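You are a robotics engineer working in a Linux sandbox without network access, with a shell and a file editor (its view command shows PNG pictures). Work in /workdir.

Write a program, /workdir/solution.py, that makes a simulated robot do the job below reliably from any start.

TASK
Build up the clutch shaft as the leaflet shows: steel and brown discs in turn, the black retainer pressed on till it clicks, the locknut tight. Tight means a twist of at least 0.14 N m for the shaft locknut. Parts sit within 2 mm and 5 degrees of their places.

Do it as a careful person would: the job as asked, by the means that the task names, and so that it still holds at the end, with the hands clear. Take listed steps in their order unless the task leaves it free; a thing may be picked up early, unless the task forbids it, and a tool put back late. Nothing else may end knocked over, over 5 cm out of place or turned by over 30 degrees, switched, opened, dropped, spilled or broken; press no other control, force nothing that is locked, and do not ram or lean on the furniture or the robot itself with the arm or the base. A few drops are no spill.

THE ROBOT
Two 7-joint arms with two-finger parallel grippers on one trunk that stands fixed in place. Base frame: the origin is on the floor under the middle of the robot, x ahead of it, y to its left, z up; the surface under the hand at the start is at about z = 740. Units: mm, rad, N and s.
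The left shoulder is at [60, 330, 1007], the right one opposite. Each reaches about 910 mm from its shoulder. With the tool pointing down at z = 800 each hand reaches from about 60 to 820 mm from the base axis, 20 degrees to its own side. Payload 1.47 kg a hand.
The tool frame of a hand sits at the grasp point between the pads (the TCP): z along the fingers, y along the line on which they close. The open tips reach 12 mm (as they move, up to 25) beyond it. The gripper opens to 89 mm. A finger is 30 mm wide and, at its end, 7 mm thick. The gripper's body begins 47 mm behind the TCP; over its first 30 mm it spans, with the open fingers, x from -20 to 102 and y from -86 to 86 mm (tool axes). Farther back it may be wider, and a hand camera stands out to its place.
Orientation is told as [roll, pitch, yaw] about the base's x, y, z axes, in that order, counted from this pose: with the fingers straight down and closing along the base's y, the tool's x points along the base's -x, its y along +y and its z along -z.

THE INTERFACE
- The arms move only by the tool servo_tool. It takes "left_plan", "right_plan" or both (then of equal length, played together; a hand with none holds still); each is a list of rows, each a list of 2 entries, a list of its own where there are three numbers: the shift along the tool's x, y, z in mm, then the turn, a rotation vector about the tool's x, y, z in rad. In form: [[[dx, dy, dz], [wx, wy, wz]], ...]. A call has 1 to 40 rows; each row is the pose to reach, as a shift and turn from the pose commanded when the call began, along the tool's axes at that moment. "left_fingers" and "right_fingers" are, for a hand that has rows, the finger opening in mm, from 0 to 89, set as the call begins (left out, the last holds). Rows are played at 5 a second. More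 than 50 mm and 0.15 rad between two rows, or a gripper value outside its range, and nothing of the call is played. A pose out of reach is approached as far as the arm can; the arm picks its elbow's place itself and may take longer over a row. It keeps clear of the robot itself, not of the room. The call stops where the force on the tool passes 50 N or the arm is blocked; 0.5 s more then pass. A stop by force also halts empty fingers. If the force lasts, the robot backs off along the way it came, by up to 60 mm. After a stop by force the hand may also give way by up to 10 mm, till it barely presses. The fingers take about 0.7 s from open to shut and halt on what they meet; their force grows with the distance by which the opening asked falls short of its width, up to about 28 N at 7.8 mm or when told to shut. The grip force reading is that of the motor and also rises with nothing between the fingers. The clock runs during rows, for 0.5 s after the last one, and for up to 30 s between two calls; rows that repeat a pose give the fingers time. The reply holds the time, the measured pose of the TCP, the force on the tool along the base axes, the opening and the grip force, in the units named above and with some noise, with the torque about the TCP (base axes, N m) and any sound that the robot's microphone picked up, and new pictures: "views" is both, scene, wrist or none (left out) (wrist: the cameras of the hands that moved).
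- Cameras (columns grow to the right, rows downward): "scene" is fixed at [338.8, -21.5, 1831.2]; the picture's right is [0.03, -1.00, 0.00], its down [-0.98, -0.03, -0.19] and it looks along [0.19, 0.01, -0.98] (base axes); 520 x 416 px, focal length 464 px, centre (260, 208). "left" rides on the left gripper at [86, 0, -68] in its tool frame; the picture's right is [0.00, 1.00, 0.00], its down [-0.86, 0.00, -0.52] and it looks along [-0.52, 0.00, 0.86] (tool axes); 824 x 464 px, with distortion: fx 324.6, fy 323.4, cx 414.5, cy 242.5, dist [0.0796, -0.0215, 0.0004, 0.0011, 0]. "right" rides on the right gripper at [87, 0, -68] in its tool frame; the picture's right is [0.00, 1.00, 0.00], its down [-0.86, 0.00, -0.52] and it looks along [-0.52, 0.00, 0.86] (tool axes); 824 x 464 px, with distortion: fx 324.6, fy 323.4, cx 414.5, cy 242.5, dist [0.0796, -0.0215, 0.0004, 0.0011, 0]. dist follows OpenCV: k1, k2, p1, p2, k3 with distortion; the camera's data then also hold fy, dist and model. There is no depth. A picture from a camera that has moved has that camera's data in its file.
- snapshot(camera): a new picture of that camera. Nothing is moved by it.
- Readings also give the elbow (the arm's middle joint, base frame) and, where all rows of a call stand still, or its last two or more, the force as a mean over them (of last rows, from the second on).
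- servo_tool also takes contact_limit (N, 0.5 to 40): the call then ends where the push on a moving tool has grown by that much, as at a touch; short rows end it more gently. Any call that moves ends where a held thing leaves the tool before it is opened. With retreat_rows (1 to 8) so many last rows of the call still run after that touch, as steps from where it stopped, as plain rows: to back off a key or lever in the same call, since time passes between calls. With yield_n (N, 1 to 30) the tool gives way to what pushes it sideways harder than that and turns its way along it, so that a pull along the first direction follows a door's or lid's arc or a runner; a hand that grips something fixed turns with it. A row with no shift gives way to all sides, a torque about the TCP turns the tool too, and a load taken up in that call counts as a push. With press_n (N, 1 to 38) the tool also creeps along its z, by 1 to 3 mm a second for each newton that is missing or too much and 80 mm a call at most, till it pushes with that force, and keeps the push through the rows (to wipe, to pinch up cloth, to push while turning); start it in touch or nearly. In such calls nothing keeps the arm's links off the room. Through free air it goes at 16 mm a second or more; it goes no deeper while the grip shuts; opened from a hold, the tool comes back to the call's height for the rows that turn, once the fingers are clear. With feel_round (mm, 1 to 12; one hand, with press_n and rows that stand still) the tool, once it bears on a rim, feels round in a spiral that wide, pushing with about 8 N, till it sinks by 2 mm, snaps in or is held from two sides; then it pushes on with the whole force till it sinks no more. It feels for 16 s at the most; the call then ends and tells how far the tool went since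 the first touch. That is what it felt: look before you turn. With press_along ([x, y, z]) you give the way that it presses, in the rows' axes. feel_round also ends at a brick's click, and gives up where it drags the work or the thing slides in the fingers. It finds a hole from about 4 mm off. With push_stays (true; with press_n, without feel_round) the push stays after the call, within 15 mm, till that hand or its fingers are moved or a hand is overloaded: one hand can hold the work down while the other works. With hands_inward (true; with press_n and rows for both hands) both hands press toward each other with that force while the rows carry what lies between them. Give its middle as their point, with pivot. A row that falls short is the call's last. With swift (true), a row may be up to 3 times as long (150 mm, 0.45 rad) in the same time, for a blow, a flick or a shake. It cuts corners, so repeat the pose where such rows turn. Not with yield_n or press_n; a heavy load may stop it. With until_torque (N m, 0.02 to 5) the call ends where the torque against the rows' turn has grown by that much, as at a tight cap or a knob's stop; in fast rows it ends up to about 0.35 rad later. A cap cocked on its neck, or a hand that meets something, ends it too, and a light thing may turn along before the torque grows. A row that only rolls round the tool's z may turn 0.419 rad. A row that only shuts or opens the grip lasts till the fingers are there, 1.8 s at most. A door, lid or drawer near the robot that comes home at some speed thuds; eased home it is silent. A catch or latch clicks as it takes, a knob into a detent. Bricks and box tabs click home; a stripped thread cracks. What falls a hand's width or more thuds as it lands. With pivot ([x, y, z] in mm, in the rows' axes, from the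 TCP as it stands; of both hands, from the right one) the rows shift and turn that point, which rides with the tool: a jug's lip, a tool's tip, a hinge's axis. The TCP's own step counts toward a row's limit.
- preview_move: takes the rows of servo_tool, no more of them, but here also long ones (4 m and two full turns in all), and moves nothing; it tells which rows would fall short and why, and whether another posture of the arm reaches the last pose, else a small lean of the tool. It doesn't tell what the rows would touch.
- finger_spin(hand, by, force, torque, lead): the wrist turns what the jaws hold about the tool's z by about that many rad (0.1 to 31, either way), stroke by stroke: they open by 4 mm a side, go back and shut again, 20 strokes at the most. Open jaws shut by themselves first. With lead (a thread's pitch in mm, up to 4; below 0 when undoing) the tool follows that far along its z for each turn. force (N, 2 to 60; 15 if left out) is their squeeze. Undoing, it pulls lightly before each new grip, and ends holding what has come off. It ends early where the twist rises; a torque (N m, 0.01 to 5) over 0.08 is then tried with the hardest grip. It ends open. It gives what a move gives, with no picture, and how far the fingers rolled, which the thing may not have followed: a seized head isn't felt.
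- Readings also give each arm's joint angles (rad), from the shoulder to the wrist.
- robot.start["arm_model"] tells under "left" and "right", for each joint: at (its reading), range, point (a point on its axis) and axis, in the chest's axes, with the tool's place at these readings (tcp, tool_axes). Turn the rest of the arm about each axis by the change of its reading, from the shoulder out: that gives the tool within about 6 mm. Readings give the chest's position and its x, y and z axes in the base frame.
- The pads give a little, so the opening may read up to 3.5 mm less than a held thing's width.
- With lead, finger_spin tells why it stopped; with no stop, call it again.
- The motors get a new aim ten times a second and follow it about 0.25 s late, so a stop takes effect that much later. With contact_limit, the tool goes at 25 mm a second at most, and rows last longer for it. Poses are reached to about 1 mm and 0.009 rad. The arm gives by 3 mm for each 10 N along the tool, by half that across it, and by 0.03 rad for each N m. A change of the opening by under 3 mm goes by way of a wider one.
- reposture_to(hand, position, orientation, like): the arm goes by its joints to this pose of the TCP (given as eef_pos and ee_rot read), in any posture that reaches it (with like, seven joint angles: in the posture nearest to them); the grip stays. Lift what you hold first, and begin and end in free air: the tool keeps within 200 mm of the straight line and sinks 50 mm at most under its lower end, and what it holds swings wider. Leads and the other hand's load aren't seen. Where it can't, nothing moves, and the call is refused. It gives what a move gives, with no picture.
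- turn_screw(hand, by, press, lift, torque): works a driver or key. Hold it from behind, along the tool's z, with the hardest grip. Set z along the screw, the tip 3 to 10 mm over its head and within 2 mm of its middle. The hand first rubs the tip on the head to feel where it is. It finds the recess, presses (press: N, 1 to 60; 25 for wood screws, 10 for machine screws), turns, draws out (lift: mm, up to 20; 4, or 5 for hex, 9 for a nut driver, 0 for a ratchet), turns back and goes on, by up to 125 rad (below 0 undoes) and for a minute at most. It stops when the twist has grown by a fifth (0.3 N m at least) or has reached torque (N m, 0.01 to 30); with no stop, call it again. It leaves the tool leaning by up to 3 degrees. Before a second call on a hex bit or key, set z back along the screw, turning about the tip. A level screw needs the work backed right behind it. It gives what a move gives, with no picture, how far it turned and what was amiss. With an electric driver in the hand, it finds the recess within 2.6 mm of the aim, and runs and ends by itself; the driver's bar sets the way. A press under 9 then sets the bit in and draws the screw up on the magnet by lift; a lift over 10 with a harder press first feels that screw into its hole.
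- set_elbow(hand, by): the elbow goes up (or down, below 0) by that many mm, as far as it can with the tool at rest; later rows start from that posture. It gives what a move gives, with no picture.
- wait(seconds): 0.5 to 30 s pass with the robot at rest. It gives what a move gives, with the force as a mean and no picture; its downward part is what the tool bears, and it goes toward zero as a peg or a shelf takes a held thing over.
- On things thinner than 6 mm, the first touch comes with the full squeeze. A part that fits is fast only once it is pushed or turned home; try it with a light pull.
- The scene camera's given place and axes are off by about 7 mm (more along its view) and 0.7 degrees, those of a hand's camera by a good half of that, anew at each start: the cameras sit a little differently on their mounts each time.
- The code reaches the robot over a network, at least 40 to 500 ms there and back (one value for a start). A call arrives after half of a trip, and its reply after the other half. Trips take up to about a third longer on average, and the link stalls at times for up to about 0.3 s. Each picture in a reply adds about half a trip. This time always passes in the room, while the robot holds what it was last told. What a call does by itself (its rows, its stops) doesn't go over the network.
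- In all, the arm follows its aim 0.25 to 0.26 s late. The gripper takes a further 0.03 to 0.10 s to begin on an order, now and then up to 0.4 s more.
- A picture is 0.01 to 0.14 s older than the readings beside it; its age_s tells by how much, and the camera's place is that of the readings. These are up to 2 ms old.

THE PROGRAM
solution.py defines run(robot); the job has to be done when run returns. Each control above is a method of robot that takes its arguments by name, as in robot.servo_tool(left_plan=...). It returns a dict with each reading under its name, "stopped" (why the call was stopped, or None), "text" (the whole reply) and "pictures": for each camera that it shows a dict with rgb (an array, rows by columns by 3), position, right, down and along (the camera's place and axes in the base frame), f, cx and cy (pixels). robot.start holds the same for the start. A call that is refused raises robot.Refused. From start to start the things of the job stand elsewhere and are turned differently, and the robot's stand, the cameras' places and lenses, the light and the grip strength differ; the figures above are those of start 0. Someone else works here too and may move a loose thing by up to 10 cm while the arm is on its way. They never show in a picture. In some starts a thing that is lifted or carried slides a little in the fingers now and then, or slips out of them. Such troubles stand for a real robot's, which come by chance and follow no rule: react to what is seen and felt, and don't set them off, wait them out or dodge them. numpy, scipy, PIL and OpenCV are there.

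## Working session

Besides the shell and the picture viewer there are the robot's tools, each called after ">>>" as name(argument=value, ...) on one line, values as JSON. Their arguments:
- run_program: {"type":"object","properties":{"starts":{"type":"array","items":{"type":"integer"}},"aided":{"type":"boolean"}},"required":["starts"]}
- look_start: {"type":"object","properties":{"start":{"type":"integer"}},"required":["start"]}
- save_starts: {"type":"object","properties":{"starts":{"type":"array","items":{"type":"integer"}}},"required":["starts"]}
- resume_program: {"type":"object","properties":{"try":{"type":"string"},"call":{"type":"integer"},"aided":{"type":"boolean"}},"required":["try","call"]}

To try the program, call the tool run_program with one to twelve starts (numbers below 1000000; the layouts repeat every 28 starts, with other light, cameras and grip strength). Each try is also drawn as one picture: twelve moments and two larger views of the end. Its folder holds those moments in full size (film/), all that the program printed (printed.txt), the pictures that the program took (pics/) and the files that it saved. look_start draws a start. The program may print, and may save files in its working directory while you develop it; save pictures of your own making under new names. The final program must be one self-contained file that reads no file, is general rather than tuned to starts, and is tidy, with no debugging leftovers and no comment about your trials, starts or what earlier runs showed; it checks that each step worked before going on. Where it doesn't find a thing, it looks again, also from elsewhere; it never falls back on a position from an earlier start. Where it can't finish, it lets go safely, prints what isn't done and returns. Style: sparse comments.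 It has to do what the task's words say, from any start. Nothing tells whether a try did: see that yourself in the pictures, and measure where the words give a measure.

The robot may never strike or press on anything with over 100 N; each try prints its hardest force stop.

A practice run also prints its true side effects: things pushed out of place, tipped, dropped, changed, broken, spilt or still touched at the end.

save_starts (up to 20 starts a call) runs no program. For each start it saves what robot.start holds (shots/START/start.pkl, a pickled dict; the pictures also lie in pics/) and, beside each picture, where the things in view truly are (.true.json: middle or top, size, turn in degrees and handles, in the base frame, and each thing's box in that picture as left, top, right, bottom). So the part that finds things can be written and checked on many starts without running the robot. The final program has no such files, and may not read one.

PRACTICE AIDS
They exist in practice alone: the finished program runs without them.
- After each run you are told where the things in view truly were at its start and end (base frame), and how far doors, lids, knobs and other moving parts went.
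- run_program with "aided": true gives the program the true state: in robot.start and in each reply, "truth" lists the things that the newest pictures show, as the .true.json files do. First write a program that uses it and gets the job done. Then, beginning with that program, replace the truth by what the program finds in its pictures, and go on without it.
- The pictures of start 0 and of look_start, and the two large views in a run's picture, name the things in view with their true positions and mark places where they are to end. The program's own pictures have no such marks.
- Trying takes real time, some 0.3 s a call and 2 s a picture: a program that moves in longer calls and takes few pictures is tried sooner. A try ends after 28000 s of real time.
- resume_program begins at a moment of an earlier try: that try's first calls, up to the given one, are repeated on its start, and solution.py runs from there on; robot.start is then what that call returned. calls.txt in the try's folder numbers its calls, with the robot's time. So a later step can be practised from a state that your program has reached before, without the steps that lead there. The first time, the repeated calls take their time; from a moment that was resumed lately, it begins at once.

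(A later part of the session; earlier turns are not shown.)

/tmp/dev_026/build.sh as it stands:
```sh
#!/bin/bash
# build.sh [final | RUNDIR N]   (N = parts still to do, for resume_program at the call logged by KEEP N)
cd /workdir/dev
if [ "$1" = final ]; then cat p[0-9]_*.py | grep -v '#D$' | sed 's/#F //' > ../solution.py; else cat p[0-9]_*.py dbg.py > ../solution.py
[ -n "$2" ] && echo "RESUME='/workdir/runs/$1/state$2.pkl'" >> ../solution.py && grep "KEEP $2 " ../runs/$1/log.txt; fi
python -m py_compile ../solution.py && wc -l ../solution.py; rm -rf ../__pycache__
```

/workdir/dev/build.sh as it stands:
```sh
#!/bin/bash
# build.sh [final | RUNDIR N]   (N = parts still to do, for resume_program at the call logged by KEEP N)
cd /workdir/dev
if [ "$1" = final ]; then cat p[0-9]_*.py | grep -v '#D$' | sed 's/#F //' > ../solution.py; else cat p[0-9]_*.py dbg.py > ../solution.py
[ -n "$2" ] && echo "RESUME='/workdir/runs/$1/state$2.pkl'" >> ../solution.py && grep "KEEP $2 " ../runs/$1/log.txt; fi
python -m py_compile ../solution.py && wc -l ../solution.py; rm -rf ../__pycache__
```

```bash
cd /workdir/dev; sed -n 1,400p p7_job.py
```

```text
# ---------------------------------------------------------------- the job

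RIM_Z, HUB_Z, SHAFT_Z = BOARD_Z + 69, BOARD_Z + 71, BOARD_Z + 118
LOWEST_TCP = SHAFT_Z - 46
DISCS = (STEEL, BROWN, BACKING)

# Heights over the board: of a part's foot on its seat, and of its foot once it is past all that could catch it.
Step = namedtuple("Step", "shape seat entered", defaults=[None])
STEPS = [Step(PISTON, 30, 60), Step(SPRING, 41, 50.5), Step(RETAINER, 55, 61.5), Step(HUB, 42, 54),
         Step(STEEL, 41), Step(BROWN, 43.8), Step(STEEL, 46.6), Step(BROWN, 49.4), Step(STEEL, 52.2), Step(BROWN, 55),
         Step(BACKING, 58), Step(WASHER, 71, 80), Step(PINION, 74, 80), Step(BEARING, 90, 94), Step(NUT, 101, 113)]

# Place (for the left hand), yaw and lean of the tool.
SURVEY = [((400, 300, 1030), 0.3, -0.15), ((450, 110, 1020), 0.15, 0), ((590, 60, 1000), 1.1, 0),
          ((660, 140, 990), 0.05, 0), ((720, 200, 1000), 0.3, 0.45), ((670, 380, 990), 0.5, 0),
          ((560, 230, 1010), 1.9, 0), ((500, 280, 1020), 3.1, 0)]
NUT_TORQUE, ATTEMPTS = 0.25, 24


def home(arm):
    return tool_pose([330, arm.side * 450, 1020], arm.side * 1.0)


def raised(arm, T, z):
    """The pose lifted to a height, and drawn towards the shoulder as far as the reach asks."""
    if T[2, 3] >= z:
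        return T
    T, inward = shifted(T, (z - T[2, 3]) * UP), -about_z(arm.bearing(T[:3, 3]))[:, 0]
    return next((P for P in (shifted(T, by * inward) for by in range(0, 150, 5)) if arm.slack(P) > 12), T)


class Load:
    """A part in a hand; its pose is in the tool's frame."""

    def __init__(self, plan, part, pose):
        self.arm, self.width, self.shape, self.origin, self.pose = plan.arm, plan.hold.width, part.shape, part.place, pose

    @property
    def points(self):
        return apply(self.pose, solid(self.shape))

    @property
    def held(self):
        return -4.5 < self.arm.opening - self.width < 4

    @property
    def foot(self):
        return (self.arm.measured() @ self.pose)[2, 3] - self.shape.height / 2


class Job:
    def __init__(self, robot):
        self.arms = [Arm(robot, name) for name in SIDE]
        self.arm, self.load, self.basket, self.hub, self.leaflet = self.arms[0], None, None, None, None
        self.ground, self.loose, self.todo = Terrain(), [], list(STEPS)
        self.lost_at, self.unseen, self.misses = None, [], 0
        self.dice = np.random.default_rng(1)

    # ------------------------------------------------------------ getting about

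    def terrain(self, without=None):
        terrain = Terrain(self.ground.heights)
        for part in self.loose:
            if part is not without:
                terrain.add(apply(part.pose, solid(part.shape)))
        return terrain

    def use(self, arm):
        if arm is not self.arm:
            self.park(self.arm)
            self.arm = arm

    def park(self, arm):
        if not self.travel(arm, home(arm)):
            self.straighten(arm)
            if not arm.reposture(home(arm)):
                raise Trouble(f"the {arm.name} hand finds no way back")

    def routes(self, arm, goal):
        yield [goal]
        way = (goal - arm.aim)[:3, 3] * [1, 1, 0]
        if goal[2, 3] > arm.aim[2, 3]:
            yield [shifted(goal, -unit(way) * min(80, np.linalg.norm(way))), goal]
        for z in (850, 900, 940, 1000):
            yield [raised(arm, arm.aim, z), raised(arm, goal, z), goal]
        for yaw in (1.0, 2.5):
            middle = tool_pose([450, arm.side * 250, 1020], arm.side * yaw)
            yield [raised(arm, backed(arm.aim, 30), 950), middle, raised(arm, backed(goal, 30), 950), goal]

    def straighten(self, arm):
        """Undoes the twist that builds up in the shoulder, high over everything."""
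        above = raised(arm, arm.aim, 920)
        high = raised(arm, shifted(above, [min(0, self.basket[0, 3] + 120 - above[0, 3]), 0, 0]), 980)
        arm.move(above, high, step=30)
        if arm.aim[2, 3] > 915 or arm.aim[2, 3] > 830 and not self.over_shaft(arm):
            arm.reposture(high)
        self.check_load()

    def travel(self, arm, goal, opening=None, then=()):
        """Takes the first route that is clear and in reach; tells whether the hand got there."""
        terrain, load = self.terrain(), self.load if self.load and self.load.arm is arm else None
        if arm.twist > 0.9 and np.linalg.norm((goal - arm.aim)[:3] * [100, 100, 100, 1]) > 40:
            self.straighten(arm)
        for stops in self.routes(arm, goal):
            poses = [arm.aim] + arm.path(stops, step=12)
            room = np.min([terrain.clearance(poses, width, load and load.points)
                           for width in (arm.opening, opening or arm.opening)], axis=0)
            if room.min() > min(20, room[0] - 2, room[-1] - 2) and arm.can_follow(stops + list(then)):
                arrived = arm.move(*stops, step=30 if load else 45, rest=1, fingers=opening)
                self.check_load()
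                if arm.reading["stopped"]:
                    raise Mishap(f"the {arm.name} hand was stopped on its way")
                return arrived
        log("   no route", arm.name, goal[:3, 3], arm.split(goal))  #D
        return False

    def check_load(self):
        load = self.load
        if load and not load.held:
            way = (load.origin - load.arm.aim[:3, 3]) * [1, 1, 0]
            self.load, self.lost_at = None, load.arm.aim[:3, 3] + unit(way) * min(100, 0.6 * np.linalg.norm(way))
            load.arm.move(shifted(load.arm.aim, 3 * UP), rest=3, fingers=load.width + 7)
            raise Mishap(f"the {load.shape.name} slipped from the fingers")

    # ------------------------------------------------------------ looking

    def survey(self):
        for attempt in range(3):
            try:
                return self.map_table(attempt)
            except Mishap as mishap:
                print(f"Looking again: {mishap}.")
        raise Trouble("the work place could not be made out")

    def map_table(self, scatter):
        views, cloud = [], []
        for arm in self.arms:
            arm.reposture(home(arm))
        for arm in self.arms:
            own = []
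            for (x, y, z), yaw, lean in SURVEY:
                x, y, z = [x, y, z] + scatter * self.dice.uniform([-25, -20, 0], [0, 20, 15])
                arm.move(tool_pose([x, arm.side * y, z], arm.side * yaw, lean), rest=1, fingers=89)
                own.append(arm.look())
            arm.move(home(arm))
            arm.mount_error, points = calibrate(own)
            arm.grey = table_colour(own)
            for view in own:
                view.grey = arm.grey
            views, cloud = views + own, cloud + [points]
            log("calibrated", arm.name, arm.mount_error)  #D
        basket, cloud = find_basket(views), np.concatenate(cloud)
        if basket is None or basket.match < 0.3:
            raise Mishap("the clutch basket was not found")
        self.basket = frame([*basket.place[:2], BOARD_Z + BASKET.height / 2], about_z(heading(basket.pose)))
        board = find_board(self.basket, views)
        self.hub = frame([*basket.place[:2], HUB_Z - HUB.height / 2])
        self.leaflet, self.loose = find_leaflet(cloud, views, board), []
        self.loose = self.find([step.shape for step in self.todo], views, self.whole_area())
        self.ground = fixed_terrain(board, self.basket, self.leaflet, clutter_in(cloud, board, self.loose))
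        for part in self.loose:
            if part.shape in PEGGED and part.place[2] > PEG_Z - 3:
                self.ground.add_round(part.place, part.shape.rings[0, 1] - 6, PEG_Z + 1)
        compare(BASKET, self.basket, "survey", basket.match)  #D

    def whole_area(self):
        return grid(np.arange(250, 960, 2.0), self.basket[1, 3] + np.arange(-500, 500, 2.0), BOARD_Z + 3)

    def assembly(self):
        """What hides things near the shaft: the basket and the parts on it."""
        return [(BASKET.rings, self.basket)] + [(step.shape.rings, self.seats(step)[0])
                                                for step in STEPS[:-len(self.todo)] if step.seat + step.shape.height > 64]

    def find(self, shapes, views, area, levels=LEVELS):
        """Looks for parts, but not where others lie or where a close look has twice shown nothing."""
        mirages = [a for a, b in combinations(self.unseen, 2) if distance(a.pose, b.pose) < 8 and a.doubtful]
        known = [part for part in self.loose if part.shape in shapes or not part.doubtful]
        known += [Sighting(BASKET, self.basket, [])] * (levels is LEVELS)
        found = find_parts(shapes, views, area, known + mirages, self.leaflet, levels, self.assembly())
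        for part in found: compare(part.shape, part.pose, "found", part.match)  #D
        return found

    def look_at(self, arm, place, terrain, earlier=(), axis=UP, distances=(185, 230, 290), chance=0.0):
        """A picture of a place, taken well apart from the earlier ones; None if there is no way to one."""
        self.use(arm)
        poses, rays, costs = viewpoints(arm, place, terrain, distances)
        costs += 1.5 * (1 - abs(rays @ axis)) + chance * self.dice.random(len(costs))
        costs += 0.15 * (1 - poses[:, :3, 0] @ arm.aim[:3, 0])
        for view in earlier:
            costs += 4 * np.maximum(0, 0.65 - np.arccos(np.clip(rays @ unit(view.eye - place), -1, 1)))
        for k in np.argsort(costs)[:8]:
            if self.travel(arm, poses[k], 89):
                return arm.look()
        return None

    def nearest_arm(self, place):
        return min(self.arms, key=lambda arm: np.linalg.norm(arm.shoulder - place) - 60 * (arm is self.arm))

    def pictures(self, arm, spots, distances, chance):
        views = []
        for spot in spots:
            view = self.look_at(arm, spot, self.terrain(), views[-4:], distances=distances, chance=chance)
            views += [view] if view else []
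        return views

    def search_around(self, shape, place):
        """Looks for a part that is not where it was."""
        spots = [np.r_[place[:2] + offset, BOARD_Z] for offset in ((0, 0), (0, 0), (70, 60), (70, -60), (-70, 0))]
        views, steps = self.pictures(self.nearest_arm(place), spots, (270, 320), 0.5), np.arange(-170, 170, 2.0)
        found = views and self.find([shape], views, grid(place[0] + steps, place[1] + steps, BOARD_Z + 3))
        if all(part.doubtful for part in found) and np.linalg.norm((place - self.basket[:3, 3])[:2]) < 170:
            found += self.search_basket(shape)
        self.loose += sorted(found, key=lambda part: part.match)[-1:]
        return bool(found)

    def search_basket(self, shape):
        """Looks for a part that has fallen onto the basket or against it."""
        middle, steps = self.basket[:3, 3], np.arange(-110, 110, 2.0)
        views, found = self.pictures(self.arm, [middle - 20 * UP] * 5, (210, 250), 0.5), []
        top = max([RIM_Z] + [BOARD_Z + step.seat + step.shape.height for step in STEPS[:-len(self.todo)]])
        for levels in ((BOARD_Z, BOARD_Z + 12), (BOARD_Z + 26,), (RIM_Z - 8, RIM_Z + 2), (top, top + 10)):
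            found += views and self.find([shape], views, grid(middle[0] + steps, middle[1] + steps, levels[0] + 10), levels)
        return [part for part in found if part.match > 0.3 * shape.crispness
                and (np.linalg.norm((part.place - middle)[:2]) > 4 or part.lowest > top + 2)
                and self.ground.sunk(apply(part.pose, shape.skin)) < 0.3]

    def search_everywhere(self, shape):
        views = []
        for arm in sorted(self.arms, key=lambda arm: arm is not self.arm):
            spots = [np.array([x, self.basket[1, 3] + arm.side * y, BOARD_Z]) for x, y in product((420, 610, 800), (70, 230, 390))]
            views += self.pictures(arm, spots, (270, 320), 1.5)
        self.loose = []
        self.loose = self.find([step.shape for step in self.todo], views, self.whole_area())
        if not any(part.shape is shape and not part.doubtful for part in self.loose):
            self.loose = [part for part in self.loose if part.shape is not shape]
            self.loose += self.find([shape], views, self.whole_area())

    def study(self, arm, part, chance):
        """Sees a part from close by. Returns the new sighting, if the part is still there, and the pictures."""
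        views, shape, blockers = [], part.shape, self.assembly()
        for _ in range(2):
            view = self.look_at(arm, part.place, self.terrain(part), views, part.pose[:3, 2], chance=chance)
            views += [view] if view else []
        self.loose.remove(part)
        levels = LEVELS if part.lowest < PEG_Z + 4 else (part.lowest,)
        seen = views and search_at(shape, part.place, views, levels, within=14, tries=4, blockers=blockers)
        again = views and polish(shape, part.pose, views, blockers)
        if again and colour_fits(shape, again.pose, views, blockers) and (not seen or merit(again) > merit(seen)):
            seen = again
        if seen: compare(shape, seen.pose, "close", seen.match)  #D
        if not seen or seen.match < 0.36 * shape.crispness or not rests(seen, levels):
            self.unseen.append(part)
            return None, views
        self.loose = [other for other in self.loose if not (other.doubtful and overlap(other, seen))]
        self.loose.append(settled(seen, views, blockers))
        return self.loose[-1], views

    # ------------------------------------------------------------ picking up

    def seats(self, step):
        """The poses that a part may have on its seat."""
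        first = self.hub if step.shape is BROWN else self.basket
        count = 6 if step.shape is BROWN else 12 if step.seat + step.shape.height > 70 else 4
        place = [*self.basket[:2, 3], BOARD_Z + step.seat + step.shape.height / 2]
        return np.array([frame(place, about_z(heading(first) + 2 * PI * k / count)) for k in range(count)])

    def seat_poses(self, step, grasp):
        """The tool's poses for each grasp at each seat. Deep in the basket, the fingers need its slots."""
        if step.shape not in DISCS:
            spin = np.zeros(grasp.shape) + np.eye(4)
            across = unit(grasp[..., :2, 1])
            spin[..., 0, :2], spin[..., 1, :2] = across[..., ::-1] * [1, -1], across
            grasp = spin @ grasp
        return self.seats(step) @ grasp[..., None, :, :]

    def seat_strain(self, arm, step, grasp):
        poses = self.seat_poses(step, grasp)
        return np.maximum(arm.strain(poses), arm.strain(frame((SHAFT_Z + 12 - BOARD_Z - step.seat) * UP) @ poses))

    def plans(self, part, step):
        """Ways to pick a part up, the best first. Those that cannot fit it serve to lay it down elsewhere."""
        terrain, holds = self.terrain(part), HOLDS[part.shape]
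        plans = [plan for arm in self.arms for plan in plan_grasps(
            arm, part, holds[0], terrain, lambda arm, grasp: self.seat_strain(arm, step, grasp).min(-1))]
        if not any(plan.cost < 3 for plan in plans):
            plans += [plan._replace(cost=plan.cost + 3) for arm, hold in product(self.arms, holds)
                      for plan in plan_grasps(arm, part, hold, terrain)]
        return sorted(plans, key=lambda plan: plan.cost)

    def fetch(self, step, chance):
        """Picks up the part for a step; tells whether it is held so that it can be fitted."""
        shape = step.shape
        if not any(part.shape is shape for part in self.loose):
            self.search_everywhere(shape)
        if not any(part.shape is shape for part in self.loose):
            self.lost_at, self.unseen = self.basket[:3, 3], []
            raise Mishap(f"the {shape.name} was not found")
        options = [(part, self.plans(part, step)) for part in self.loose if part.shape is shape]
        part, plans = min(options, key=lambda option: option[1][0].cost if option[1] else 100)
        seen, views = self.study(plans[0].arm if plans else self.nearest_arm(part.place), part, chance)
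        if not seen:
            self.lost_at = None if part.doubtful else part.place
            raise Mishap(f"the {shape.name} is not where it was")
        plans = sorted(self.plans(seen, step), key=lambda plan: plan.cost + 0.5 * (plan.arm is not self.arm)
                       + chance * self.dice.random())
        tried = []
        for plan in plans * (self.misses < 3):
            pose = seen.pose @ plan.grasp
            if len(tried) < 10 and all(arm is not plan.arm or np.linalg.norm(R - pose[:3, :3]) > 0.15 for arm, R in tried):
                tried.append((plan.arm, pose[:3, :3]))
                self.use(plan.arm)
                log("  plan", plan.arm.name, round(plan.cost, 2), plan.fitting, plan.opening, inverse(plan.grasp)[:3, 2:].T.ravel())  #D
                if self.travel(plan.arm, backed(pose, 45), plan.opening, then=[pose]):
                    self.misses += 1
                    self.grasp(seen, plan, views)
                    self.misses = 0
                    return plan.fitting
        self.misses = 0
        self.drag(seen)
        raise Mishap(f"the {shape.name} could not be gripped where it lay")

    def drag(self, part):
        """Slides a part to where there is more room or reach, with a corner of the shut fingers pressed on its middle."""
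        terrain, bearing = self.terrain(part), self.nearest_arm(part.place).bearing(part.place)
        for _, move in sorted(drags(part, terrain, self.arms), key=lambda drag: drag[0] + 0.3 * self.dice.random())[:12]:
            choices = [[shifted(T, 25 * UP), T, shifted(T, move)] for T in drag_poses(part, move, terrain, bearing)]
            if self.upright(choices):
                break
        else:
            return
        arm, (_, start, _) = self.reach_any(choices, 2)
        log("  drag", move, arm.name, arm.split(start))  #D
        arm.move(shifted(start, 6 * UP), step=10)
        arm.move(shifted(start, -(2 * (part.place[2] - part.lowest) + 3) * UP), step=1.5, contact_limit=2.5)
        arm.move(shifted(arm.aim, move), step=4, press_n=3, press_along=(-arm.aim[2, :3]).tolist())
        arm.resync()
        arm.move(shifted(arm.aim, 40 * UP), step=10)
        self.loose[self.loose.index(part)] = Sighting(part.shape, shifted(part.pose, 0.85 * move), [])

    def grasp(self, part, plan, views):
        arm, shape, blockers = plan.arm, part.shape, self.assembly()
        view = arm.look()
        pose = settled(Sighting(shape, snap(shape, shape.edges, part.pose, views + [view], (1.2, 0.8, 0.5), blockers),
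                                views + [view], blockers), views + [view], blockers).pose
        match = Sighting(shape, pose, [view], blockers).match
        compare(shape, pose, "before", match)  #D
        hazy = match < 0.22 * shape.crispness
        if hazy and self.misses == 1:
            raise Mishap(f"the {shape.name} seems to have moved")
        goal = (part.pose if hazy else pose) @ plan.grasp
        arm.move(backed(goal, 22), step=20)
        # The tips advance as they shut. Beside a thin part that lies flat, they feel for the ground first.
        advance, thin = tip_reach(plan.hold.width) - tip_reach(plan.opening), shape.height < 4 and plan.room < 1.5
        if not arm.move(backed(goal, -(advance + 2.5) * thin), step=3, contact_limit=4):
            if apply(inverse(goal), arm.aim[:3, 3])[2] < -2.5:
                arm.move(backed(goal, 45), step=10)
                raise Mishap(f"the fingers met something on their way to the {shape.name}")
            arm.move(backed(arm.aim, advance + (-0.3 if thin else 0.6)))
        elif shape in DISCS and not thin:
            arm.nudge(goal, (1.2, 1.2, 0.35))
        arm.grip(plan.hold.width - 13)
        offset = apply(inverse(arm.measured()), goal[:3, 3]) * [1, 0, 1]
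        load = Load(plan, part, shifted(inverse(plan.grasp), offset))
        if not load.held:
            arm.grip(max(plan.opening, arm.opening + 5))
            arm.move(backed(goal, 45), step=10)
            raise Mishap(f"the {shape.name} was not gripped as meant")
        self.loose.remove(part)
        self.load = load
        arm.move(shifted(arm.aim, 12 * UP), shifted(backed(arm.aim, 30), 20 * UP), step=8)
        self.check_load()

    def see_load(self):
        """Finds how the part really sits in the fingers. Returns the picture."""
        load, view = self.load, self.load.arm.look()
        shape, axes, guess = load.shape, view.tool[:3, :3], view.tool @ load.pose
        fits = [Sighting(shape, snap(shape, shape.edges, guess, [view], (1.5, 1, 0.6, 0.4), prior=(
            guess, axes, [1.5, 0.8, 0.12, 0.02, 0.03, 0.03])), [view])]
        dump("hand", shape.name, load.pose, self.basket, self.hub, load.arm)  #D
        poses = [frame(guess[:3, 3], turn(pitch * axes[:, 1]) @ guess[:3, :3]) for pitch in np.arange(-0.75, 0.8, 0.15)]
        shifts = grid(np.arange(-9, 9.1, 1.0), np.arange(-9, 9.1, 1.5)).reshape(-1, 3)[:, [0, 2, 1]] @ axes.T
        found, expected = support(shape, shape.rough, np.array(poses), [view], shape.grain, shifts)
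        scores = (found - 0.2 * expected) / np.sqrt(expected + 30)
        for k in np.argsort(-scores.max(1))[:3]:
            start = shifted(poses[k], shifts[scores[k].argmax()])
            fits.append(polish(shape, start, [view], prior=(start, axes, [3, 0.8, 2, 0.02, 0.15, 0.1])))
        best = max(fits, key=lambda fit: merit(fit) * (1.2 if fit is fits[0] else 1))
        compare(shape, best.pose, f"in hand {fits.index(best)} {np.array([f.match for f in fits])} moved {(inverse(view.tool) @ best.pose - load.pose)[:3, 2:].T.ravel()}", best.match)  #D
        if best.match > 0.2 * shape.crispness:
            # One picture tells the distance poorly, so a small change along the line of sight is not believed.
            pose = inverse(view.tool) @ best.pose
            ray, sunk = pose[:3, 3] - apply(inverse(view.tool), view.eye), pose[2, 3] - load.pose[2, 3]
            load.pose = shifted(pose, -ray * sunk / ray[2] * (abs(sunk) < 4))
        return view

    def set_down(self):
        """Lays the held part on a free spot, as near to upright as the hand can."""
        load, arm, terrain = self.load, self.load.arm, self.terrain()
```

```bash
cd /workdir/dev; sed -n 401,770p p7_job.py
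```

```text
        self.see_load()
        lean = set_down_lean(load.shape, load.pose)[0]
        lowest = apply(tool_pose([0, 0, 0], 0, lean), np.r_[hand_points(load.width)[0], load.points])[:, 2].min()
        spots = terrain.free_spots(self.basket[:3, 3], load.shape.radius)
        reach = [np.minimum(other.slack(np.array([tool_pose(spot + 40 * UP) for spot in spots])),
                            other.slack(tool_pose([*self.basket[:2, 3], SHAFT_Z + 40]))) for other in self.arms]
        costs = np.maximum(0, 45 - np.max(reach, axis=0)) / 15 + np.linalg.norm((spots - self.basket[:3, 3])[:, :2], axis=1) / 200
        poses = []
        for spot, yaw in product(spots, np.arange(0, 2 * PI, PI / 8)):
            R = tool_pose(spot, yaw, lean)[:3, :3]
            poses.append(frame(spot - R @ load.pose[:3, 3] * [1, 1, 0] - lowest * UP, R))
        poses = np.array(poses)
        costs = np.repeat(costs, 16) + arm.strain(poses) + 0.2 * (1 - poses[:, :3, 0] @ arm.aim[:3, 0])
        costs += 0.2 * np.maximum(0, 20 - terrain.above(poses, hand_points(load.width + 14)[1]))
        for k in np.argsort(costs)[:60:5]:
            if self.travel(arm, shifted(poses[k], 30 * UP), then=[poses[k]]):
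                arm.move(shifted(poses[k], 10 * UP), step=10)
                arm.move(shifted(poses[k], -5 * UP), step=1.5, contact_limit=3)
                self.check_load()
                self.loose.append(Sighting(load.shape, arm.measured() @ load.pose, []))
                self.load = None
                arm.grip(load.width + 14)
                arm.move(shifted(backed(arm.aim, 40), 15 * UP), step=10)
                return
        raise Trouble(f"there is no place to lay the {load.shape.name} down")

    # ------------------------------------------------------------ fitting

    def see_basket(self, view, step):
        """The basket has play in its cleats, and the hub turns on the shaft."""
        blockers = [(self.load.shape.rings, view.tool @ self.load.pose)] + self.assembly()[3:]
        self.basket = snap(BASKET, BASKET.edges, self.basket, [view], (1.5, 1, 0.6, 0.4), blockers,
                           (self.basket, np.eye(3), [0.7, 0.7, 0.01, 1e-4, 1e-4, 0.01]))
        compare(BASKET, self.basket, "hover", Sighting(BASKET, self.basket, [view], blockers).match)  #D
        if step.shape in DISCS:
            self.see_hub(view, self.basket, blockers, anew=True)

    def see_hub(self, view, basket, blockers, anew=False):
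        blockers = blockers + [(BASKET.rings, basket)]
        hub = frame([*basket[:2, 3], HUB_Z - HUB.height / 2], self.hub[:3, :3])
        if anew:
            other = best_turn(HUB, hub, [view], blockers)
            matches = [Sighting(HUB, pose, [view], blockers).match for pose in (hub, other)]
            hub = other if matches[1] > matches[0] + 0.1 else hub
        self.hub = snap(HUB, HUB.edges, hub, [view], (0.8, 0.6, 0.4), blockers,
                        (hub, np.eye(3), [0.5, 0.5, 0.01, 1e-4, 1e-4, 0.2]))
        compare(HUB, self.hub, "hover", Sighting(HUB, self.hub, [view], blockers).match)  #D

    def target(self, step, chance=0.0):
        """Poses of the tool that put the held part on its seat, the best first."""
        arm, grasp = self.load.arm, inverse(self.load.pose)
        poses = self.seat_poses(step, grasp)
        costs = self.seat_strain(arm, step, grasp) + 0.3 * (1 - poses[:, :3, 0] @ arm.aim[:3, 0])
        costs += chance * self.dice.random(len(costs))
        return [poses[k] for k in np.argsort(costs) if costs[k] < 50]

    def hover(self, step, chance):
        """Brings the held part over the shaft. Returns the tool's pose for its seat."""
        load, arm, lift = self.load, self.load.arm, (SHAFT_Z + 12 - BOARD_Z - step.seat) * UP
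        if not any(self.travel(arm, shifted(pose, lift)) for pose in self.target(step, chance)):
            return None
        self.see_basket(self.see_load(), step)
        if abs(set_down_lean(load.shape, load.pose)[0]) > HOLDS[load.shape][0].lean + 0.12 or load.pose[2, 2] > -0.85:
            return None
        return next((pose for pose in self.target(step) if self.travel(arm, shifted(pose, lift - 8 * UP))), None)

    def lowest(self, load, pose):
        """The pose, raised as far as the basket and the shaft ask."""
        tips = apply(pose, hand_points(load.width)[0])[:, 2].min()
        floor = {SPRING: RIM_Z - 14, HUB: RIM_Z + 1.5, **dict.fromkeys(DISCS, RIM_Z + 0.8)}.get(load.shape, 0)
        return shifted(pose, max(0, LOWEST_TCP - pose[2, 3], floor - tips) * UP)

    def insert(self, step, seat):
        """Lowers the held part down the shaft; tells whether it got far enough to be let go."""
        load, arm = self.load, self.load.arm
        if step.shape in DISCS:
            return self.insert_disc(step, seat)
        arm.move(self.lowest(load, shifted(seat, -1.5 * UP)), step=2, contact_limit=4)
        self.check_load()
        log("   foot", round(load.foot, 1))  #D
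        if load.foot > BOARD_Z + step.entered:
            arm.move(rest=3, press_n=6, feel_round=3, press_along=(-arm.aim[2, :3]).tolist())
            arm.resync()
            self.check_load()
            log("   foot", round(load.foot, 1))  #D
        return load.foot < BOARD_Z + step.entered

    def insert_disc(self, step, seat):
        """The fingers cannot follow a disc into the basket, so it is lined up closely before it is let go."""
        arm, low = self.load.arm, self.lowest(self.load, seat)
        above = max(0, HUB_Z + 0.5 - BOARD_Z - step.seat - (low - seat)[2, 3])
        arm.move(shifted(low, above * UP), step=2.5, contact_limit=3)
        self.check_load()
        if arm.aim[2, 3] > low[2, 3] + above + 2:
            return False
        if arm.reading["stopped"]:
            arm.move(shifted(arm.aim, 0.8 * UP))
        for attempt in range(4):
            disc, shift, angle = self.misfit(arm.look())
            log("   misfit", shift[:2], round(np.degrees(angle), 1))  #D
            if np.linalg.norm(shift) < 0.35 + 0.08 * attempt and abs(angle) < (0.05 if step.shape is BROWN else 0.012):
                break
            arm.nudge(frame(disc + shift, about_z(angle)) @ frame(-disc) @ arm.measured())
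            self.check_load()
        arm.move(frame([*arm.aim[:2, 3], max(LOWEST_TCP + 1, seat[2, 3] - 1)], arm.aim[:3, :3]), step=1.2, contact_limit=3)
        log("   foot", round(self.load.foot, 1), "w", arm.opening, "tips", round(apply(arm.measured(), hand_points(arm.opening)[0])[:, 2].min(), 1))  #D
        return True

    def misfit(self, view):
        """Where a picture shows the held disc, and the shift and turn that would set it true over the hub."""
        shape, guess = self.load.shape, view.tool @ self.load.pose
        dump("close", shape.name, self.load.pose, self.basket, self.hub, self.load.arm)  #D
        disc = snap(shape, shape.edges, guess, [view], (0.7, 0.5, 0.4), [(BASKET.rings[3:], self.basket)],
                    (guess, view.tool[:3, :3], [1, 1, 0.05, 0.01, 0.01, 0.01]))
        basket = snap(BASKET, BASKET_RIM, self.basket, [view], (1, 0.6, 0.4), [(shape.rings, disc), (HUB.rings, self.hub)],
                      (self.basket, np.eye(3), [1, 1, 0.01, 1e-4, 1e-4, 1e-3]))
        self.see_hub(view, basket, [(shape.rings, disc)])
        log("   basket", (basket - disc)[:2, 3], "hub", (self.hub - disc)[:2, 3], "was", (self.basket - guess)[:2, 3])  #D
        middle = (basket[:3, 3] + self.hub[:3, 3]) / 2
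        angle = wrap(heading(self.hub if shape is BROWN else basket) - heading(disc), 2 * PI / shape.order)
        return disc[:3, 3], (middle - disc[:3, 3]) * [1, 1, 0], angle

    def let_go(self):
        load, arm = self.load, self.load.arm
        self.load = None
        arm.grip(load.width + (4.5 if load.shape in (SPRING, RETAINER) else 7))
        arm.move(rest=1)

    def touch(self, arm, start, depth, force):
        """Lowers the finger tips onto what is below them. Returns its height."""
        arm.move(shifted(start, -depth * UP), step=2.5, contact_limit=force)
        height = arm.measured()[2, 3] - tip_reach(arm.opening)
        arm.move(start, step=15)
        return height

    def upright(self, choices):
        """Goes to the easiest of the choices, each a list of poses, with either hand."""
        costs = [(arm.strain(np.array(poses)).max() + (arm is not self.arm) + 0.3 * (1 - poses[0][:3, 0] @ arm.aim[:3, 0]), n, k)
                 for n, arm in enumerate(self.arms) for k, poses in enumerate(choices)]
        return [(self.arms[n], choices[k]) for cost, n, k in sorted(costs) if cost < 50]

    def press_on_shaft(self, step, force):
        """Presses a part home with a finger tip on either side of the shaft. Returns the height of its top."""
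        top = BOARD_Z + step.seat + step.shape.height
        opening = 19 if top < RIM_Z else 16
        z = max(top + 22, RIM_Z + 14, self.arm.aim[2, 3] - 10 if self.over_shaft(self.arm) else 0) + tip_reach(opening)
        if self.over_shaft(self.arm) and self.arm.aim[2, 2] < -0.999:
            arm, start = self.arm, frame([*self.basket[:2, 3], z], self.arm.aim[:3, :3])
            start = frame(start[:3, 3], turn(swing(start[:3, 2], -UP)) @ start[:3, :3])
            arm.move(start, step=12)
            arm.grip(opening)
        else:
            self.withdraw()
            choices = [[tool_pose([*self.basket[:2, 3], SHAFT_Z + 38], yaw)] for yaw in np.arange(0, 2 * PI, PI / 6)]
            arm, (start,) = self.reach_any(choices, opening)
        return self.touch(arm, start, start[2, 3] - max(LOWEST_TCP, top - 4 + tip_reach(opening)), force)

    def press_through_slots(self, step, pair, force):
        """Presses a disc home with one finger, through two opposite slots. Returns the heights of its top there."""
        self.withdraw()
        opening, top = 30, BOARD_Z + step.seat + step.shape.height
        axes = frame([*self.basket[:2, 3], SHAFT_Z + 38], about_z(heading(self.basket) + pair * PI / 2))
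        arm, starts = self.reach_any([[axes @ tool_pose([end * 38.5, side * (opening / 2 + 4.2), 0], flip) for end in (-1, 1)]
                                      for flip, side in product((0, PI), (-1, 1))], opening)
        heights = []
        for start in starts:
            def tips_at(z):
                return shifted(start, (z + tip_reach(opening) - start[2, 3]) * UP)

            arm.move(start, tips_at(RIM_Z + 14), step=25)
            if arm.move(tips_at(max(RIM_Z - 7, top - 4)), step=2.5, contact_limit=force) and top < RIM_Z - 5:
                # The finger is thicker higher up, and fits the slot only with its pad close to the slot's edge.
                aside = axes[:3, 1] * np.sign(apply(inverse(axes), start[:3, 3])[1])
                arm.move(shifted(arm.aim, 8 * aside), step=0.8, contact_limit=2)
                arm.nudge(shifted(arm.measured(), -(0.9 + (arm.opening - opening) / 2) * aside), (0.5, 0.5, 3))
                start = frame([*arm.aim[:2, 3], start[2, 3]], start[:3, :3])
                arm.move(tips_at(RIM_Z - 7), tips_at(max(LOWEST_TCP + 1 - tip_reach(opening), top - 4)),
                         step=2.5, contact_limit=force)
            heights.append(arm.measured()[2, 3] - tip_reach(arm.opening))
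            arm.move(start, step=15)
        log("   heights", np.array(heights) - top)  #D
        return np.array(heights)

    def unhook(self, yaw):
        """Presses on the hub's top, and drags a disc that is hooked there till it drops. Returns the height of the tips."""
        self.withdraw()
        arm, (start,) = self.reach_any([[tool_pose([*self.basket[:2, 3], SHAFT_Z + 38], yaw + flip)] for flip in (0, PI)], 32)
        arm.move(shifted(start, (HUB_Z + 20 + tip_reach(32) - start[2, 3]) * UP), step=20)
        arm.move(shifted(arm.aim, -23 * UP), step=2, contact_limit=4)
        log("   rim", round(arm.measured()[2, 3] - tip_reach(32), 1))  #D
        if arm.measured()[2, 3] - tip_reach(32) > HUB_Z + 1.5:
            arm.move(rest=3, press_n=6, feel_round=5)
            arm.resync()
            log("   rim", round(arm.measured()[2, 3] - tip_reach(32), 1))  #D
        height = arm.measured()[2, 3] - tip_reach(32)
        arm.move(shifted(arm.aim, 15 * UP), start, step=15)
        return height

    def reach_any(self, choices, opening):
        for arm, poses in self.upright(choices):
            self.use(arm)
            if self.travel(arm, poses[0], opening, then=poses[1:]):
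                return arm, poses
        raise Mishap("neither hand gets there")

    def over_shaft(self, arm):
        return np.linalg.norm((arm.aim - self.basket)[:2, 3]) < 25

    def withdraw(self):
        """Lifts the hand straight off the shaft."""
        arm = self.arm
        if self.over_shaft(arm) and arm.aim[2, 3] < SHAFT_Z + 36:
            arm.move(shifted(arm.aim, (SHAFT_Z + 38 - arm.aim[2, 3]) * UP), step=15)

    def press_home(self, step):
        """Presses a part onto its seat. Returns by how much its top is then too high."""
        if step.shape in DISCS:
            return self.press_disc_home(step)
        top = BOARD_Z + step.seat + step.shape.height
        for attempt in range(4):
            excess = self.press_on_shaft(step, (12 if step.shape is RETAINER else 5) + 4 * attempt) - top
            log("   top", round(excess, 1), self.arm.heard[-10:])  #D
            if excess < 1.6 and (step.shape is not RETAINER or any("snap" in arm.heard for arm in self.arms)):
                break
        else:
            excess = self.press_on_shaft(step, 2) - top
        self.withdraw()
        return excess

    def press_disc_home(self, step):
        """The same for a disc, which may hang askew. The fingers cannot get quite down to the lowest ones."""
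        top = max(BOARD_Z + step.seat + step.shape.height, LOWEST_TCP - 24)
        wanted = 2 if top < LOWEST_TCP - 23 else 1
        for attempt in range(8):
            excess = self.press_through_slots(step, attempt % 2, min(5 + 2 * attempt, 13)) - top
            wanted = wanted - 1 if abs(excess).max() < 1.6 else 2
            if not wanted or excess.max() < -1.6:
                break
            if wanted == 2 and (attempt > 1 or excess.min() < -1.6 or excess.max() > RIM_Z - top):
                height = max(self.unhook(heading(self.basket) + (attempt / 2 + k) * PI / 2) for k in (0, 1))
                if height > HUB_Z + 1.5 and attempt > 2:
                    excess = np.array([height - top])
                    break
        self.withdraw()
        return excess[abs(excess).argmax()]

    def regrip(self, load, seat, excess):
        """Takes hold again of a part that is stuck above its seat."""
        arm, stuck = load.arm, shifted(seat, excess * UP)
        goal = self.lowest(load, stuck)
        self.use(arm)
        if self.travel(arm, shifted(goal, (SHAFT_Z + 38 - goal[2, 3]) * UP), load.width + 7, then=[goal]):
            arm.move(goal, step=2.5, contact_limit=3)
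            arm.grip(load.width - 13)
            load.pose = inverse(arm.measured()) @ stuck @ load.pose
            self.load = load
            if load.held:
                return
            self.let_go()
        raise Trouble(f"the {load.shape.name} is stuck above its seat")

    def tighten(self, step):
        """Runs the locknut down. If it binds too early, it is run back and started again."""
        load, arm = self.load, self.load.arm
        self.load = None
        for _ in range(20):
            reply = arm.call("finger_spin", hand=arm.name, by=12, lead=1.5, torque=NUT_TORQUE)
            arm.resync()
            log("   spin", round(load.foot, 1), reply["text"][-50:].replace("\n", " "))  #D
            if "rose to the torque" in reply["text"] and load.foot < BOARD_Z + step.seat + 4:
                return
            if "rose to the torque" in reply["text"]:
                arm.call("finger_spin", hand=arm.name, by=-10, lead=-1.5)
                arm.resync()
                arm.move(shifted(arm.aim, -8 * UP * load.held), step=1.5, contact_limit=4)
        raise Trouble("the locknut does not come tight")

    def mount(self, step, chance):
        """Puts the held part on its seat. If that fails, it is still in the hand."""
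        load, shape = self.load, step.shape
        for attempt in range(4):
            seat = self.hover(step, chance + 0.6 * attempt)
            if seat is None:
                break
            if self.insert(step, seat):
                self.tighten(step) if shape is NUT else self.let_go()
                self.lost_at = self.basket[:3, 3]
                excess = self.press_home(step)
                if excess < -1.6:
                    raise Mishap(f"the {shape.name} is not on the shaft")
                self.lost_at = None
                if excess < 1.6:
                    self.hub = seat @ load.pose if shape is HUB else self.hub
                    return True
                if shape is NUT:
                    raise Trouble("the locknut binds above its seat")
                self.regrip(load, seat, excess)
            load.arm.move(shifted(load.arm.aim, (SHAFT_Z + 12 - load.foot) * UP), step=10)
            self.check_load()
        return False

    def recover(self, step):
        """Looks for a part that was lost. Tells whether it has ended up on its seat."""
        place, found = self.lost_at, self.search_around(step.shape, self.lost_at)
        near = np.linalg.norm((place - self.basket[:3, 3])[:2]) < 130
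        seated = near and not found and abs(self.press_home(step)) < 1.6
        self.lost_at = None
        return seated

    def fit(self, step):
        self.unseen = []
        for attempt in range(ATTEMPTS):
            chance = 0.3 * min(attempt, 3)
            try:
                log("STEP", step.shape.name, attempt)  #D
                self.withdraw()
                if self.load:
                    self.set_down()
                if self.lost_at is not None and self.recover(step) or self.fetch(step, chance) and self.mount(step, chance):
                    self.ground.add(apply(self.seats(step)[0], solid(step.shape)))
                    return
            except Mishap as mishap:
                print(f"Trying again: {mishap}.")
                log("MISHAP", mishap)  #D
        raise Trouble(f"the {step.shape.name} could not be fitted")

    def leave(self):
        """Lays down whatever is still held and takes the hand away."""
        if self.basket is None:
            return
        with suppress(Mishap, Trouble):
            self.withdraw()
            if self.load:
                self.set_down()
        with suppress(Mishap):
            if self.load:
                self.arm.move(shifted(self.arm.aim, (TABLE_Z - self.load.foot) * UP), step=3, contact_limit=3)
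                self.let_go()
                self.arm.move(raised(self.arm, self.arm.aim, 940), step=15)
        for _ in range(3):
            with suppress(Mishap, Trouble):
                return self.park(self.arm)


def run(robot):
    robot = spy(robot)  #D
    job = Job(robot)
    try:
        if not resume(job, robot):  #D
         job.survey()  #D
        #F job.survey()
        while job.todo:
            keep(job)  #D
            job.fit(job.todo[0])
            job.todo.pop(0)
        print("The clutch shaft is built up and the locknut is tight.")
    except Trouble as trouble:
        print(f"Not done: {trouble}. Still to fit: {', '.join(step.shape.name for step in job.todo)}.")
    except Exception: log(_tb.format_exc()); print(_tb.format_exc()[-600:])  #D
    finally:
        robot.save()  #D
        job.leave()
```

```bash
cd /workdir/dev; ./build.sh; cat dig.sh dig2.sh; free -m; df -h /workdir | tail -1
```

```text
2041 ../solution.py
#!/bin/bash
# dig.sh RUN... : digest of logs
for r in "$@"; do echo "== $r"; grep -E "STEP|MISHAP|foot|heights|top |rim |misfit|no route|Traceback|REFUSED" /workdir/runs/$r/log.txt | tr '\n' ';' | sed 's/STEP/\n/g; s/  */ /g; s/\[ /[/g; s/ \]/]/g; s/misfit /m/g; s/heights/h/g; s/ disc//g' | cut -c1-${W:-330}; echo; tail -n 2 /workdir/runs/$r/printed.txt | cut -c1-200; done
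#!/bin/bash
for r in "$@"; do echo "== $r"; grep -E "^STEP|^MISHAP|^DROP|^DONE|^FAILED|  close |  plan |  drag|Traceback" /workdir/runs/$r/log.txt | python -c "
import sys,re
o=''
for l in sys.stdin:
    l=l.strip()
    if l.startswith('STEP'): o+=('\n'+l[5:-2]+':' if l.endswith(' 0') else ' |')
    elif l.startswith('close'):
        m=re.search(r'tilt (\d+) yaw \S+ m (\S+)(?: \| err \[(.*?)\] true tilt (\d+))?',l); e=max(abs(float(x)) for x in m[3].split()) if m[3] else -1
        o+=f' t{m[1]}'+(f'/{m[4]}' if m[4] and min(abs(int(m[4])-int(m[1])),abs(180-int(m[4])-int(m[1])))>6 else '')+f' m{m[2][1:]}'+(f' e{e:.0f}' if e>2.5 else '')
    elif l.startswith('plan'): o+=' F' if 'True' in l else ' R'
    elif l.startswith('MISHAP'): o+={'fingers':'','was':' !GONE','meant':' !MISS','lay':'','moved':' !MOVED','found':' !NOTFOUND','there':' !NOREACH'}.get(l.split()[-1],' !'+l[7:])
    else: o+=' '+l.split()[0]
print(o)"; done
               total        used        free      shared  buff/cache   available
Mem:            3984         360        2984          13         879        3624
Swap:              0           0           0
/dev/vda        252G  5.5G   76G   7% /
```

>>> run_program(starts=[71,57,61,68], aided=true)

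```text
start 71: the program ran to its end; ended at 1420 s after 775 calls; force stops 0; side effects: none; picture: runs/029_start71/film.png
truly, at the start (base frame, mm): clutch piston middle [439.0, 192.0, 751.0], turned 108.0 degrees; green return spring middle [558.0, 220.0, 759.0], turned -143.0 degrees; splined hub middle [789.0, -358.0, 762.0], turned -116.0 degrees; lugged steel disc middle [710.0, 85.0, 762.0], turned -90.0 degrees; brown sintered disc middle [710.0, -125.0, 762.0], turned -90.0 degrees; lugged steel disc middle [640.0, 185.0, 762.0], turned -90.0 degrees; brown sintered disc middle [640.0, -225.0, 762.0], turned -90.0 degrees; lugged steel disc middle [710.0, 285.0, 762.0], turned -90.0 degrees; brown sintered disc middle [710.0, -325.0, 762.0], turned -90.0 degrees; thick backing disc middle [733.0, 185.0, 765.0], turned -90.0 degrees; brass thrust washer middle [530.0, -145.0, 762.0], turned -90.0 degrees; clutch pinion middle [447.0, -256.0, 748.0], turned -113.0 degrees; blue sealed bearing middle [623.0, -155.0, 757.0], turned 132.0 degrees; black spring retainer middle [894.0, 235.0, 744.0], turned -75.0 degrees; shaft locknut middle [479.0, -344.0, 759.0], turned -180.0 degrees; clutch basket middle [555.0, -20.0, 811.0], turned -90.0 degrees
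truly, at the end (base frame, mm): splined hub middle [555.0, -20.0, 809.0], turned -61.0 degrees; lugged steel disc middle [556.0, -21.0, 806.0], turned -90.0 degrees; brown sintered disc middle [556.0, -20.0, 809.0], turned -66.0 degrees; lugged steel disc middle [556.0, -21.0, 794.0], turned -90.0 degrees; lugged steel disc middle [556.0, -20.0, 800.0], turned -91.0 degrees; thick backing disc middle [555.0, -21.0, 814.0], turned -90.0 degrees; brass thrust washer middle [555.0, -21.0, 825.0], turned -83.0 degrees; clutch pinion middle [556.0, -20.0, 834.0], turned -66.0 degrees; blue sealed bearing middle [555.0, -20.0, 847.0], turned 162.0 degrees; shaft locknut middle [555.0, -20.0, 860.0], turned -150.0 degrees; teal t-shirt middle [372.0, 703.0, 794.0], its own corners (two of the hem, then the upper outer ends) [[432.0, 709.0, 746.0], [421.0, 735.0, 745.0], [453.0, 703.0, 758.0], [411.0, 798.0, 783.0]], the middle of its top edge [353.0, 752.0, 848.0], 10% lying open; orange cloth middle [561.0, -548.0, 758.0], its own corners [[546.0, -565.0, 741.0], [500.0, -489.0, 741.0], [581.0, -458.0, 741.0], [600.0, -623.0, 741.0]], 26% lying open; grey laundry tote middle [480.0, 690.0, 782.0], turned -180.0 degrees; red t-shirt middle [590.0, 681.0, 796.0], its own corners (two of the hem, then the upper outer ends) [[650.0, 618.0, 745.0], [644.0, 666.0, 746.0], [593.0, 800.0, 745.0], [685.0, 681.0, 745.0]], the middle of its top edge [584.0, 749.0, 817.0], 12% lying open; checked cloth middle [674.0, -537.0, 762.0], its own corners [[727.0, -575.0, 742.0], [708.0, -467.0, 748.0], [653.0, -410.0, 755.0], [653.0, -618.0, 741.0]], 29% lying open
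The clutch shaft is built up and the locknut is tight.

start 57: the program ran to its end; ended at 1389 s after 809 calls; force stops 0; side effects: none; picture: runs/029_start57/film.png
truly, at the start (base frame, mm): clutch piston middle [528.0, 231.0, 763.0], turned -99.0 degrees; green return spring middle [658.0, -100.0, 759.0], turned 71.0 degrees; splined hub middle [455.0, 21.0, 760.0], turned 150.0 degrees; lugged steel disc middle [710.0, -15.0, 762.0], turned -90.0 degrees; brown sintered disc middle [710.0, -225.0, 762.0], turned -90.0 degrees; lugged steel disc middle [640.0, 85.0, 762.0], turned -90.0 degrees; brown sintered disc middle [640.0, -325.0, 762.0], turned -90.0 degrees; lugged steel disc middle [710.0, 185.0, 762.0], turned -90.0 degrees; brown sintered disc middle [710.0, -425.0, 762.0], turned -90.0 degrees; thick backing disc middle [733.0, 85.0, 765.0], turned -90.0 degrees; brass thrust washer middle [530.0, -245.0, 762.0], turned -90.0 degrees; clutch pinion middle [796.0, -460.0, 754.0], turned -45.0 degrees; blue sealed bearing middle [423.0, -230.0, 745.0], turned -55.0 degrees; black spring retainer middle [402.0, 141.0, 744.0], turned 96.0 degrees; shaft locknut middle [643.0, -161.0, 759.0], turned -108.0 degrees; clutch basket middle [555.0, -120.0, 811.0], turned -90.0 degrees
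truly, at the end (base frame, mm): splined hub middle [556.0, -121.0, 809.0], turned 151.0 degrees; lugged steel disc middle [556.0, -120.0, 806.0], turned -91.0 degrees; lugged steel disc middle [556.0, -120.0, 794.0], turned -90.0 degrees; lugged steel disc middle [556.0, -121.0, 800.0], turned 1.0 degrees; thick backing disc middle [556.0, -121.0, 814.0], turned -90.0 degrees; clutch pinion middle [556.0, -121.0, 834.0], turned 24.0 degrees; blue sealed bearing middle [556.0, -120.0, 847.0], turned -38.0 degrees; shaft locknut middle [555.0, -120.0, 860.0], turned -60.0 degrees; grey laundry tote middle [480.0, 590.0, 782.0], turned -180.0 degrees; red t-shirt middle [590.0, 581.0, 796.0], its own corners (two of the hem, then the upper outer ends) [[651.0, 518.0, 745.0], [644.0, 566.0, 746.0], [593.0, 700.0, 745.0], [685.0, 581.0, 745.0]], the middle of its top edge [584.0, 649.0, 817.0], 12% lying open; orange cloth middle [561.0, -648.0, 758.0], its own corners [[546.0, -665.0, 741.0], [500.0, -589.0, 741.0], [581.0, -558.0, 741.0], [600.0, -723.0, 741.0]], 26% lying open
Trying again: the piston was not gripped as meant.
Trying again: the piston is not where it was.
The clutch shaft is built up and the locknut is tight.

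start 61: the program ran to its end; ended at 1356 s after 812 calls; force stops 0; side effects: none; picture: runs/029_start61/film.png
truly, at the start (base frame, mm): clutch piston middle [534.0, 341.0, 763.0], turned 87.0 degrees; green return spring middle [656.0, 100.0, 759.0], turned 122.0 degrees; splined hub middle [808.0, 337.0, 754.0], turned -125.0 degrees; lugged steel disc middle [710.0, 185.0, 762.0], turned -90.0 degrees; brown sintered disc middle [710.0, -25.0, 762.0], turned -90.0 degrees; lugged steel disc middle [640.0, 285.0, 762.0], turned -90.0 degrees; brown sintered disc middle [640.0, -125.0, 762.0], turned -90.0 degrees; lugged steel disc middle [710.0, 385.0, 762.0], turned -90.0 degrees; brown sintered disc middle [710.0, -225.0, 762.0], turned -90.0 degrees; thick backing disc middle [733.0, 285.0, 765.0], turned -90.0 degrees; brass thrust washer middle [530.0, -45.0, 762.0], turned -90.0 degrees; clutch pinion middle [460.0, -215.0, 756.0], turned 99.0 degrees; blue sealed bearing middle [748.0, 74.0, 757.0], turned 82.0 degrees; black spring retainer middle [431.0, 302.0, 744.0], turned 59.0 degrees; shaft locknut middle [645.0, -15.0, 759.0], turned -18.0 degrees; clutch basket middle [555.0, 80.0, 811.0], turned -90.0 degrees
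truly, at the end (base frame, mm): splined hub middle [555.0, 79.0, 809.0], turned -120.0 degrees; lugged steel disc middle [555.0, 79.0, 794.0], turned -89.0 degrees; lugged steel disc middle [555.0, 79.0, 800.0], turned -90.0 degrees; lugged steel disc middle [555.0, 79.0, 806.0], turned -90.0 degrees; thick backing disc middle [555.0, 79.0, 814.0], turned -90.0 degrees; clutch pinion middle [555.0, 80.0, 834.0], turned 143.0 degrees; blue sealed bearing middle [555.0, 80.0, 847.0], turned 68.0 degrees; shaft locknut middle [555.0, 80.0, 860.0], turned -29.0 degrees; orange cloth middle [561.0, -448.0, 758.0], its own corners [[545.0, -466.0, 741.0], [500.0, -389.0, 741.0], [580.0, -358.0, 741.0], [600.0, -523.0, 741.0]], 26% lying open; checked cloth middle [674.0, -437.0, 762.0], its own corners [[727.0, -475.0, 742.0], [708.0, -367.0, 748.0], [653.0, -310.0, 755.0], [652.0, -518.0, 741.0]], 29% lying open
Trying again: the steel disc slipped from the fingers.
Trying again: the steel disc slipped from the fingers.
The clutch shaft is built up and the locknut is tight.

start 68: the program ran to its end; ended at 1538 s after 796 calls; force stops 0; side effects: none; picture: runs/029_start68/film.png
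truly, at the start (base frame, mm): clutch piston middle [436.0, 191.0, 751.0], turned -128.0 degrees; green return spring middle [806.0, 169.0, 747.0], turned -2.0 degrees; splined hub middle [600.0, 2.0, 766.0], turned 8.0 degrees; lugged steel disc middle [710.0, -15.0, 762.0], turned -90.0 degrees; brown sintered disc middle [710.0, -225.0, 762.0], turned -90.0 degrees; lugged steel disc middle [640.0, 85.0, 762.0], turned -90.0 degrees; brown sintered disc middle [640.0, -325.0, 762.0], turned -90.0 degrees; lugged steel disc middle [710.0, 185.0, 762.0], turned -90.0 degrees; brown sintered disc middle [710.0, -425.0, 762.0], turned -90.0 degrees; thick backing disc middle [733.0, 85.0, 765.0], turned -90.0 degrees; brass thrust washer middle [530.0, -245.0, 762.0], turned -90.0 degrees; clutch pinion middle [463.0, -354.0, 756.0], turned -137.0 degrees; blue sealed bearing middle [814.0, -440.0, 745.0], turned 149.0 degrees; black spring retainer middle [547.0, 211.0, 756.0], turned 166.0 degrees; shaft locknut middle [514.0, -469.0, 759.0], turned -37.0 degrees; clutch basket middle [555.0, -120.0, 811.0], turned -90.0 degrees
truly, at the end (base frame, mm): splined hub middle [555.0, -121.0, 809.0], turned 0.0 degrees; lugged steel disc middle [556.0, -120.0, 806.0], turned -91.0 degrees; brown sintered disc middle [555.0, -121.0, 809.0], turned -61.0 degrees; lugged steel disc middle [555.0, -121.0, 794.0], turned -90.0 degrees; lugged steel disc middle [555.0, -121.0, 800.0], turned -89.0 degrees; thick backing disc middle [555.0, -121.0, 814.0], turned -90.0 degrees; brass thrust washer middle [555.0, -120.0, 825.0], turned -83.0 degrees; clutch pinion middle [556.0, -120.0, 834.0], turned -106.0 degrees; blue sealed bearing middle [556.0, -120.0, 847.0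], turned 107.0 degrees; shaft locknut middle [555.0, -120.0, 860.0], turned -30.0 degrees; teal t-shirt middle [372.0, 603.0, 794.0], its own corners (two of the hem, then the upper outer ends) [[432.0, 609.0, 746.0], [421.0, 635.0, 745.0], [453.0, 603.0, 758.0], [411.0, 698.0, 783.0]], the middle of its top edge [353.0, 652.0, 848.0], 10% lying open; grey laundry tote middle [480.0, 590.0, 782.0], turned -180.0 degrees; red t-shirt middle [590.0, 581.0, 796.0], its own corners (two of the hem, then the upper outer ends) [[651.0, 518.0, 745.0], [644.0, 566.0, 746.0], [593.0, 700.0, 745.0], [685.0, 581.0, 745.0]], the middle of its top edge [584.0, 649.0, 817.0], 12% lying open; orange cloth middle [561.0, -648.0, 758.0], its own corners [[546.0, -665.0, 741.0], [500.0, -589.0, 741.0], [581.0, -558.0, 741.0], [600.0, -723.0, 741.0]], 26% lying open
The clutch shaft is built up and the locknut is tight.
```

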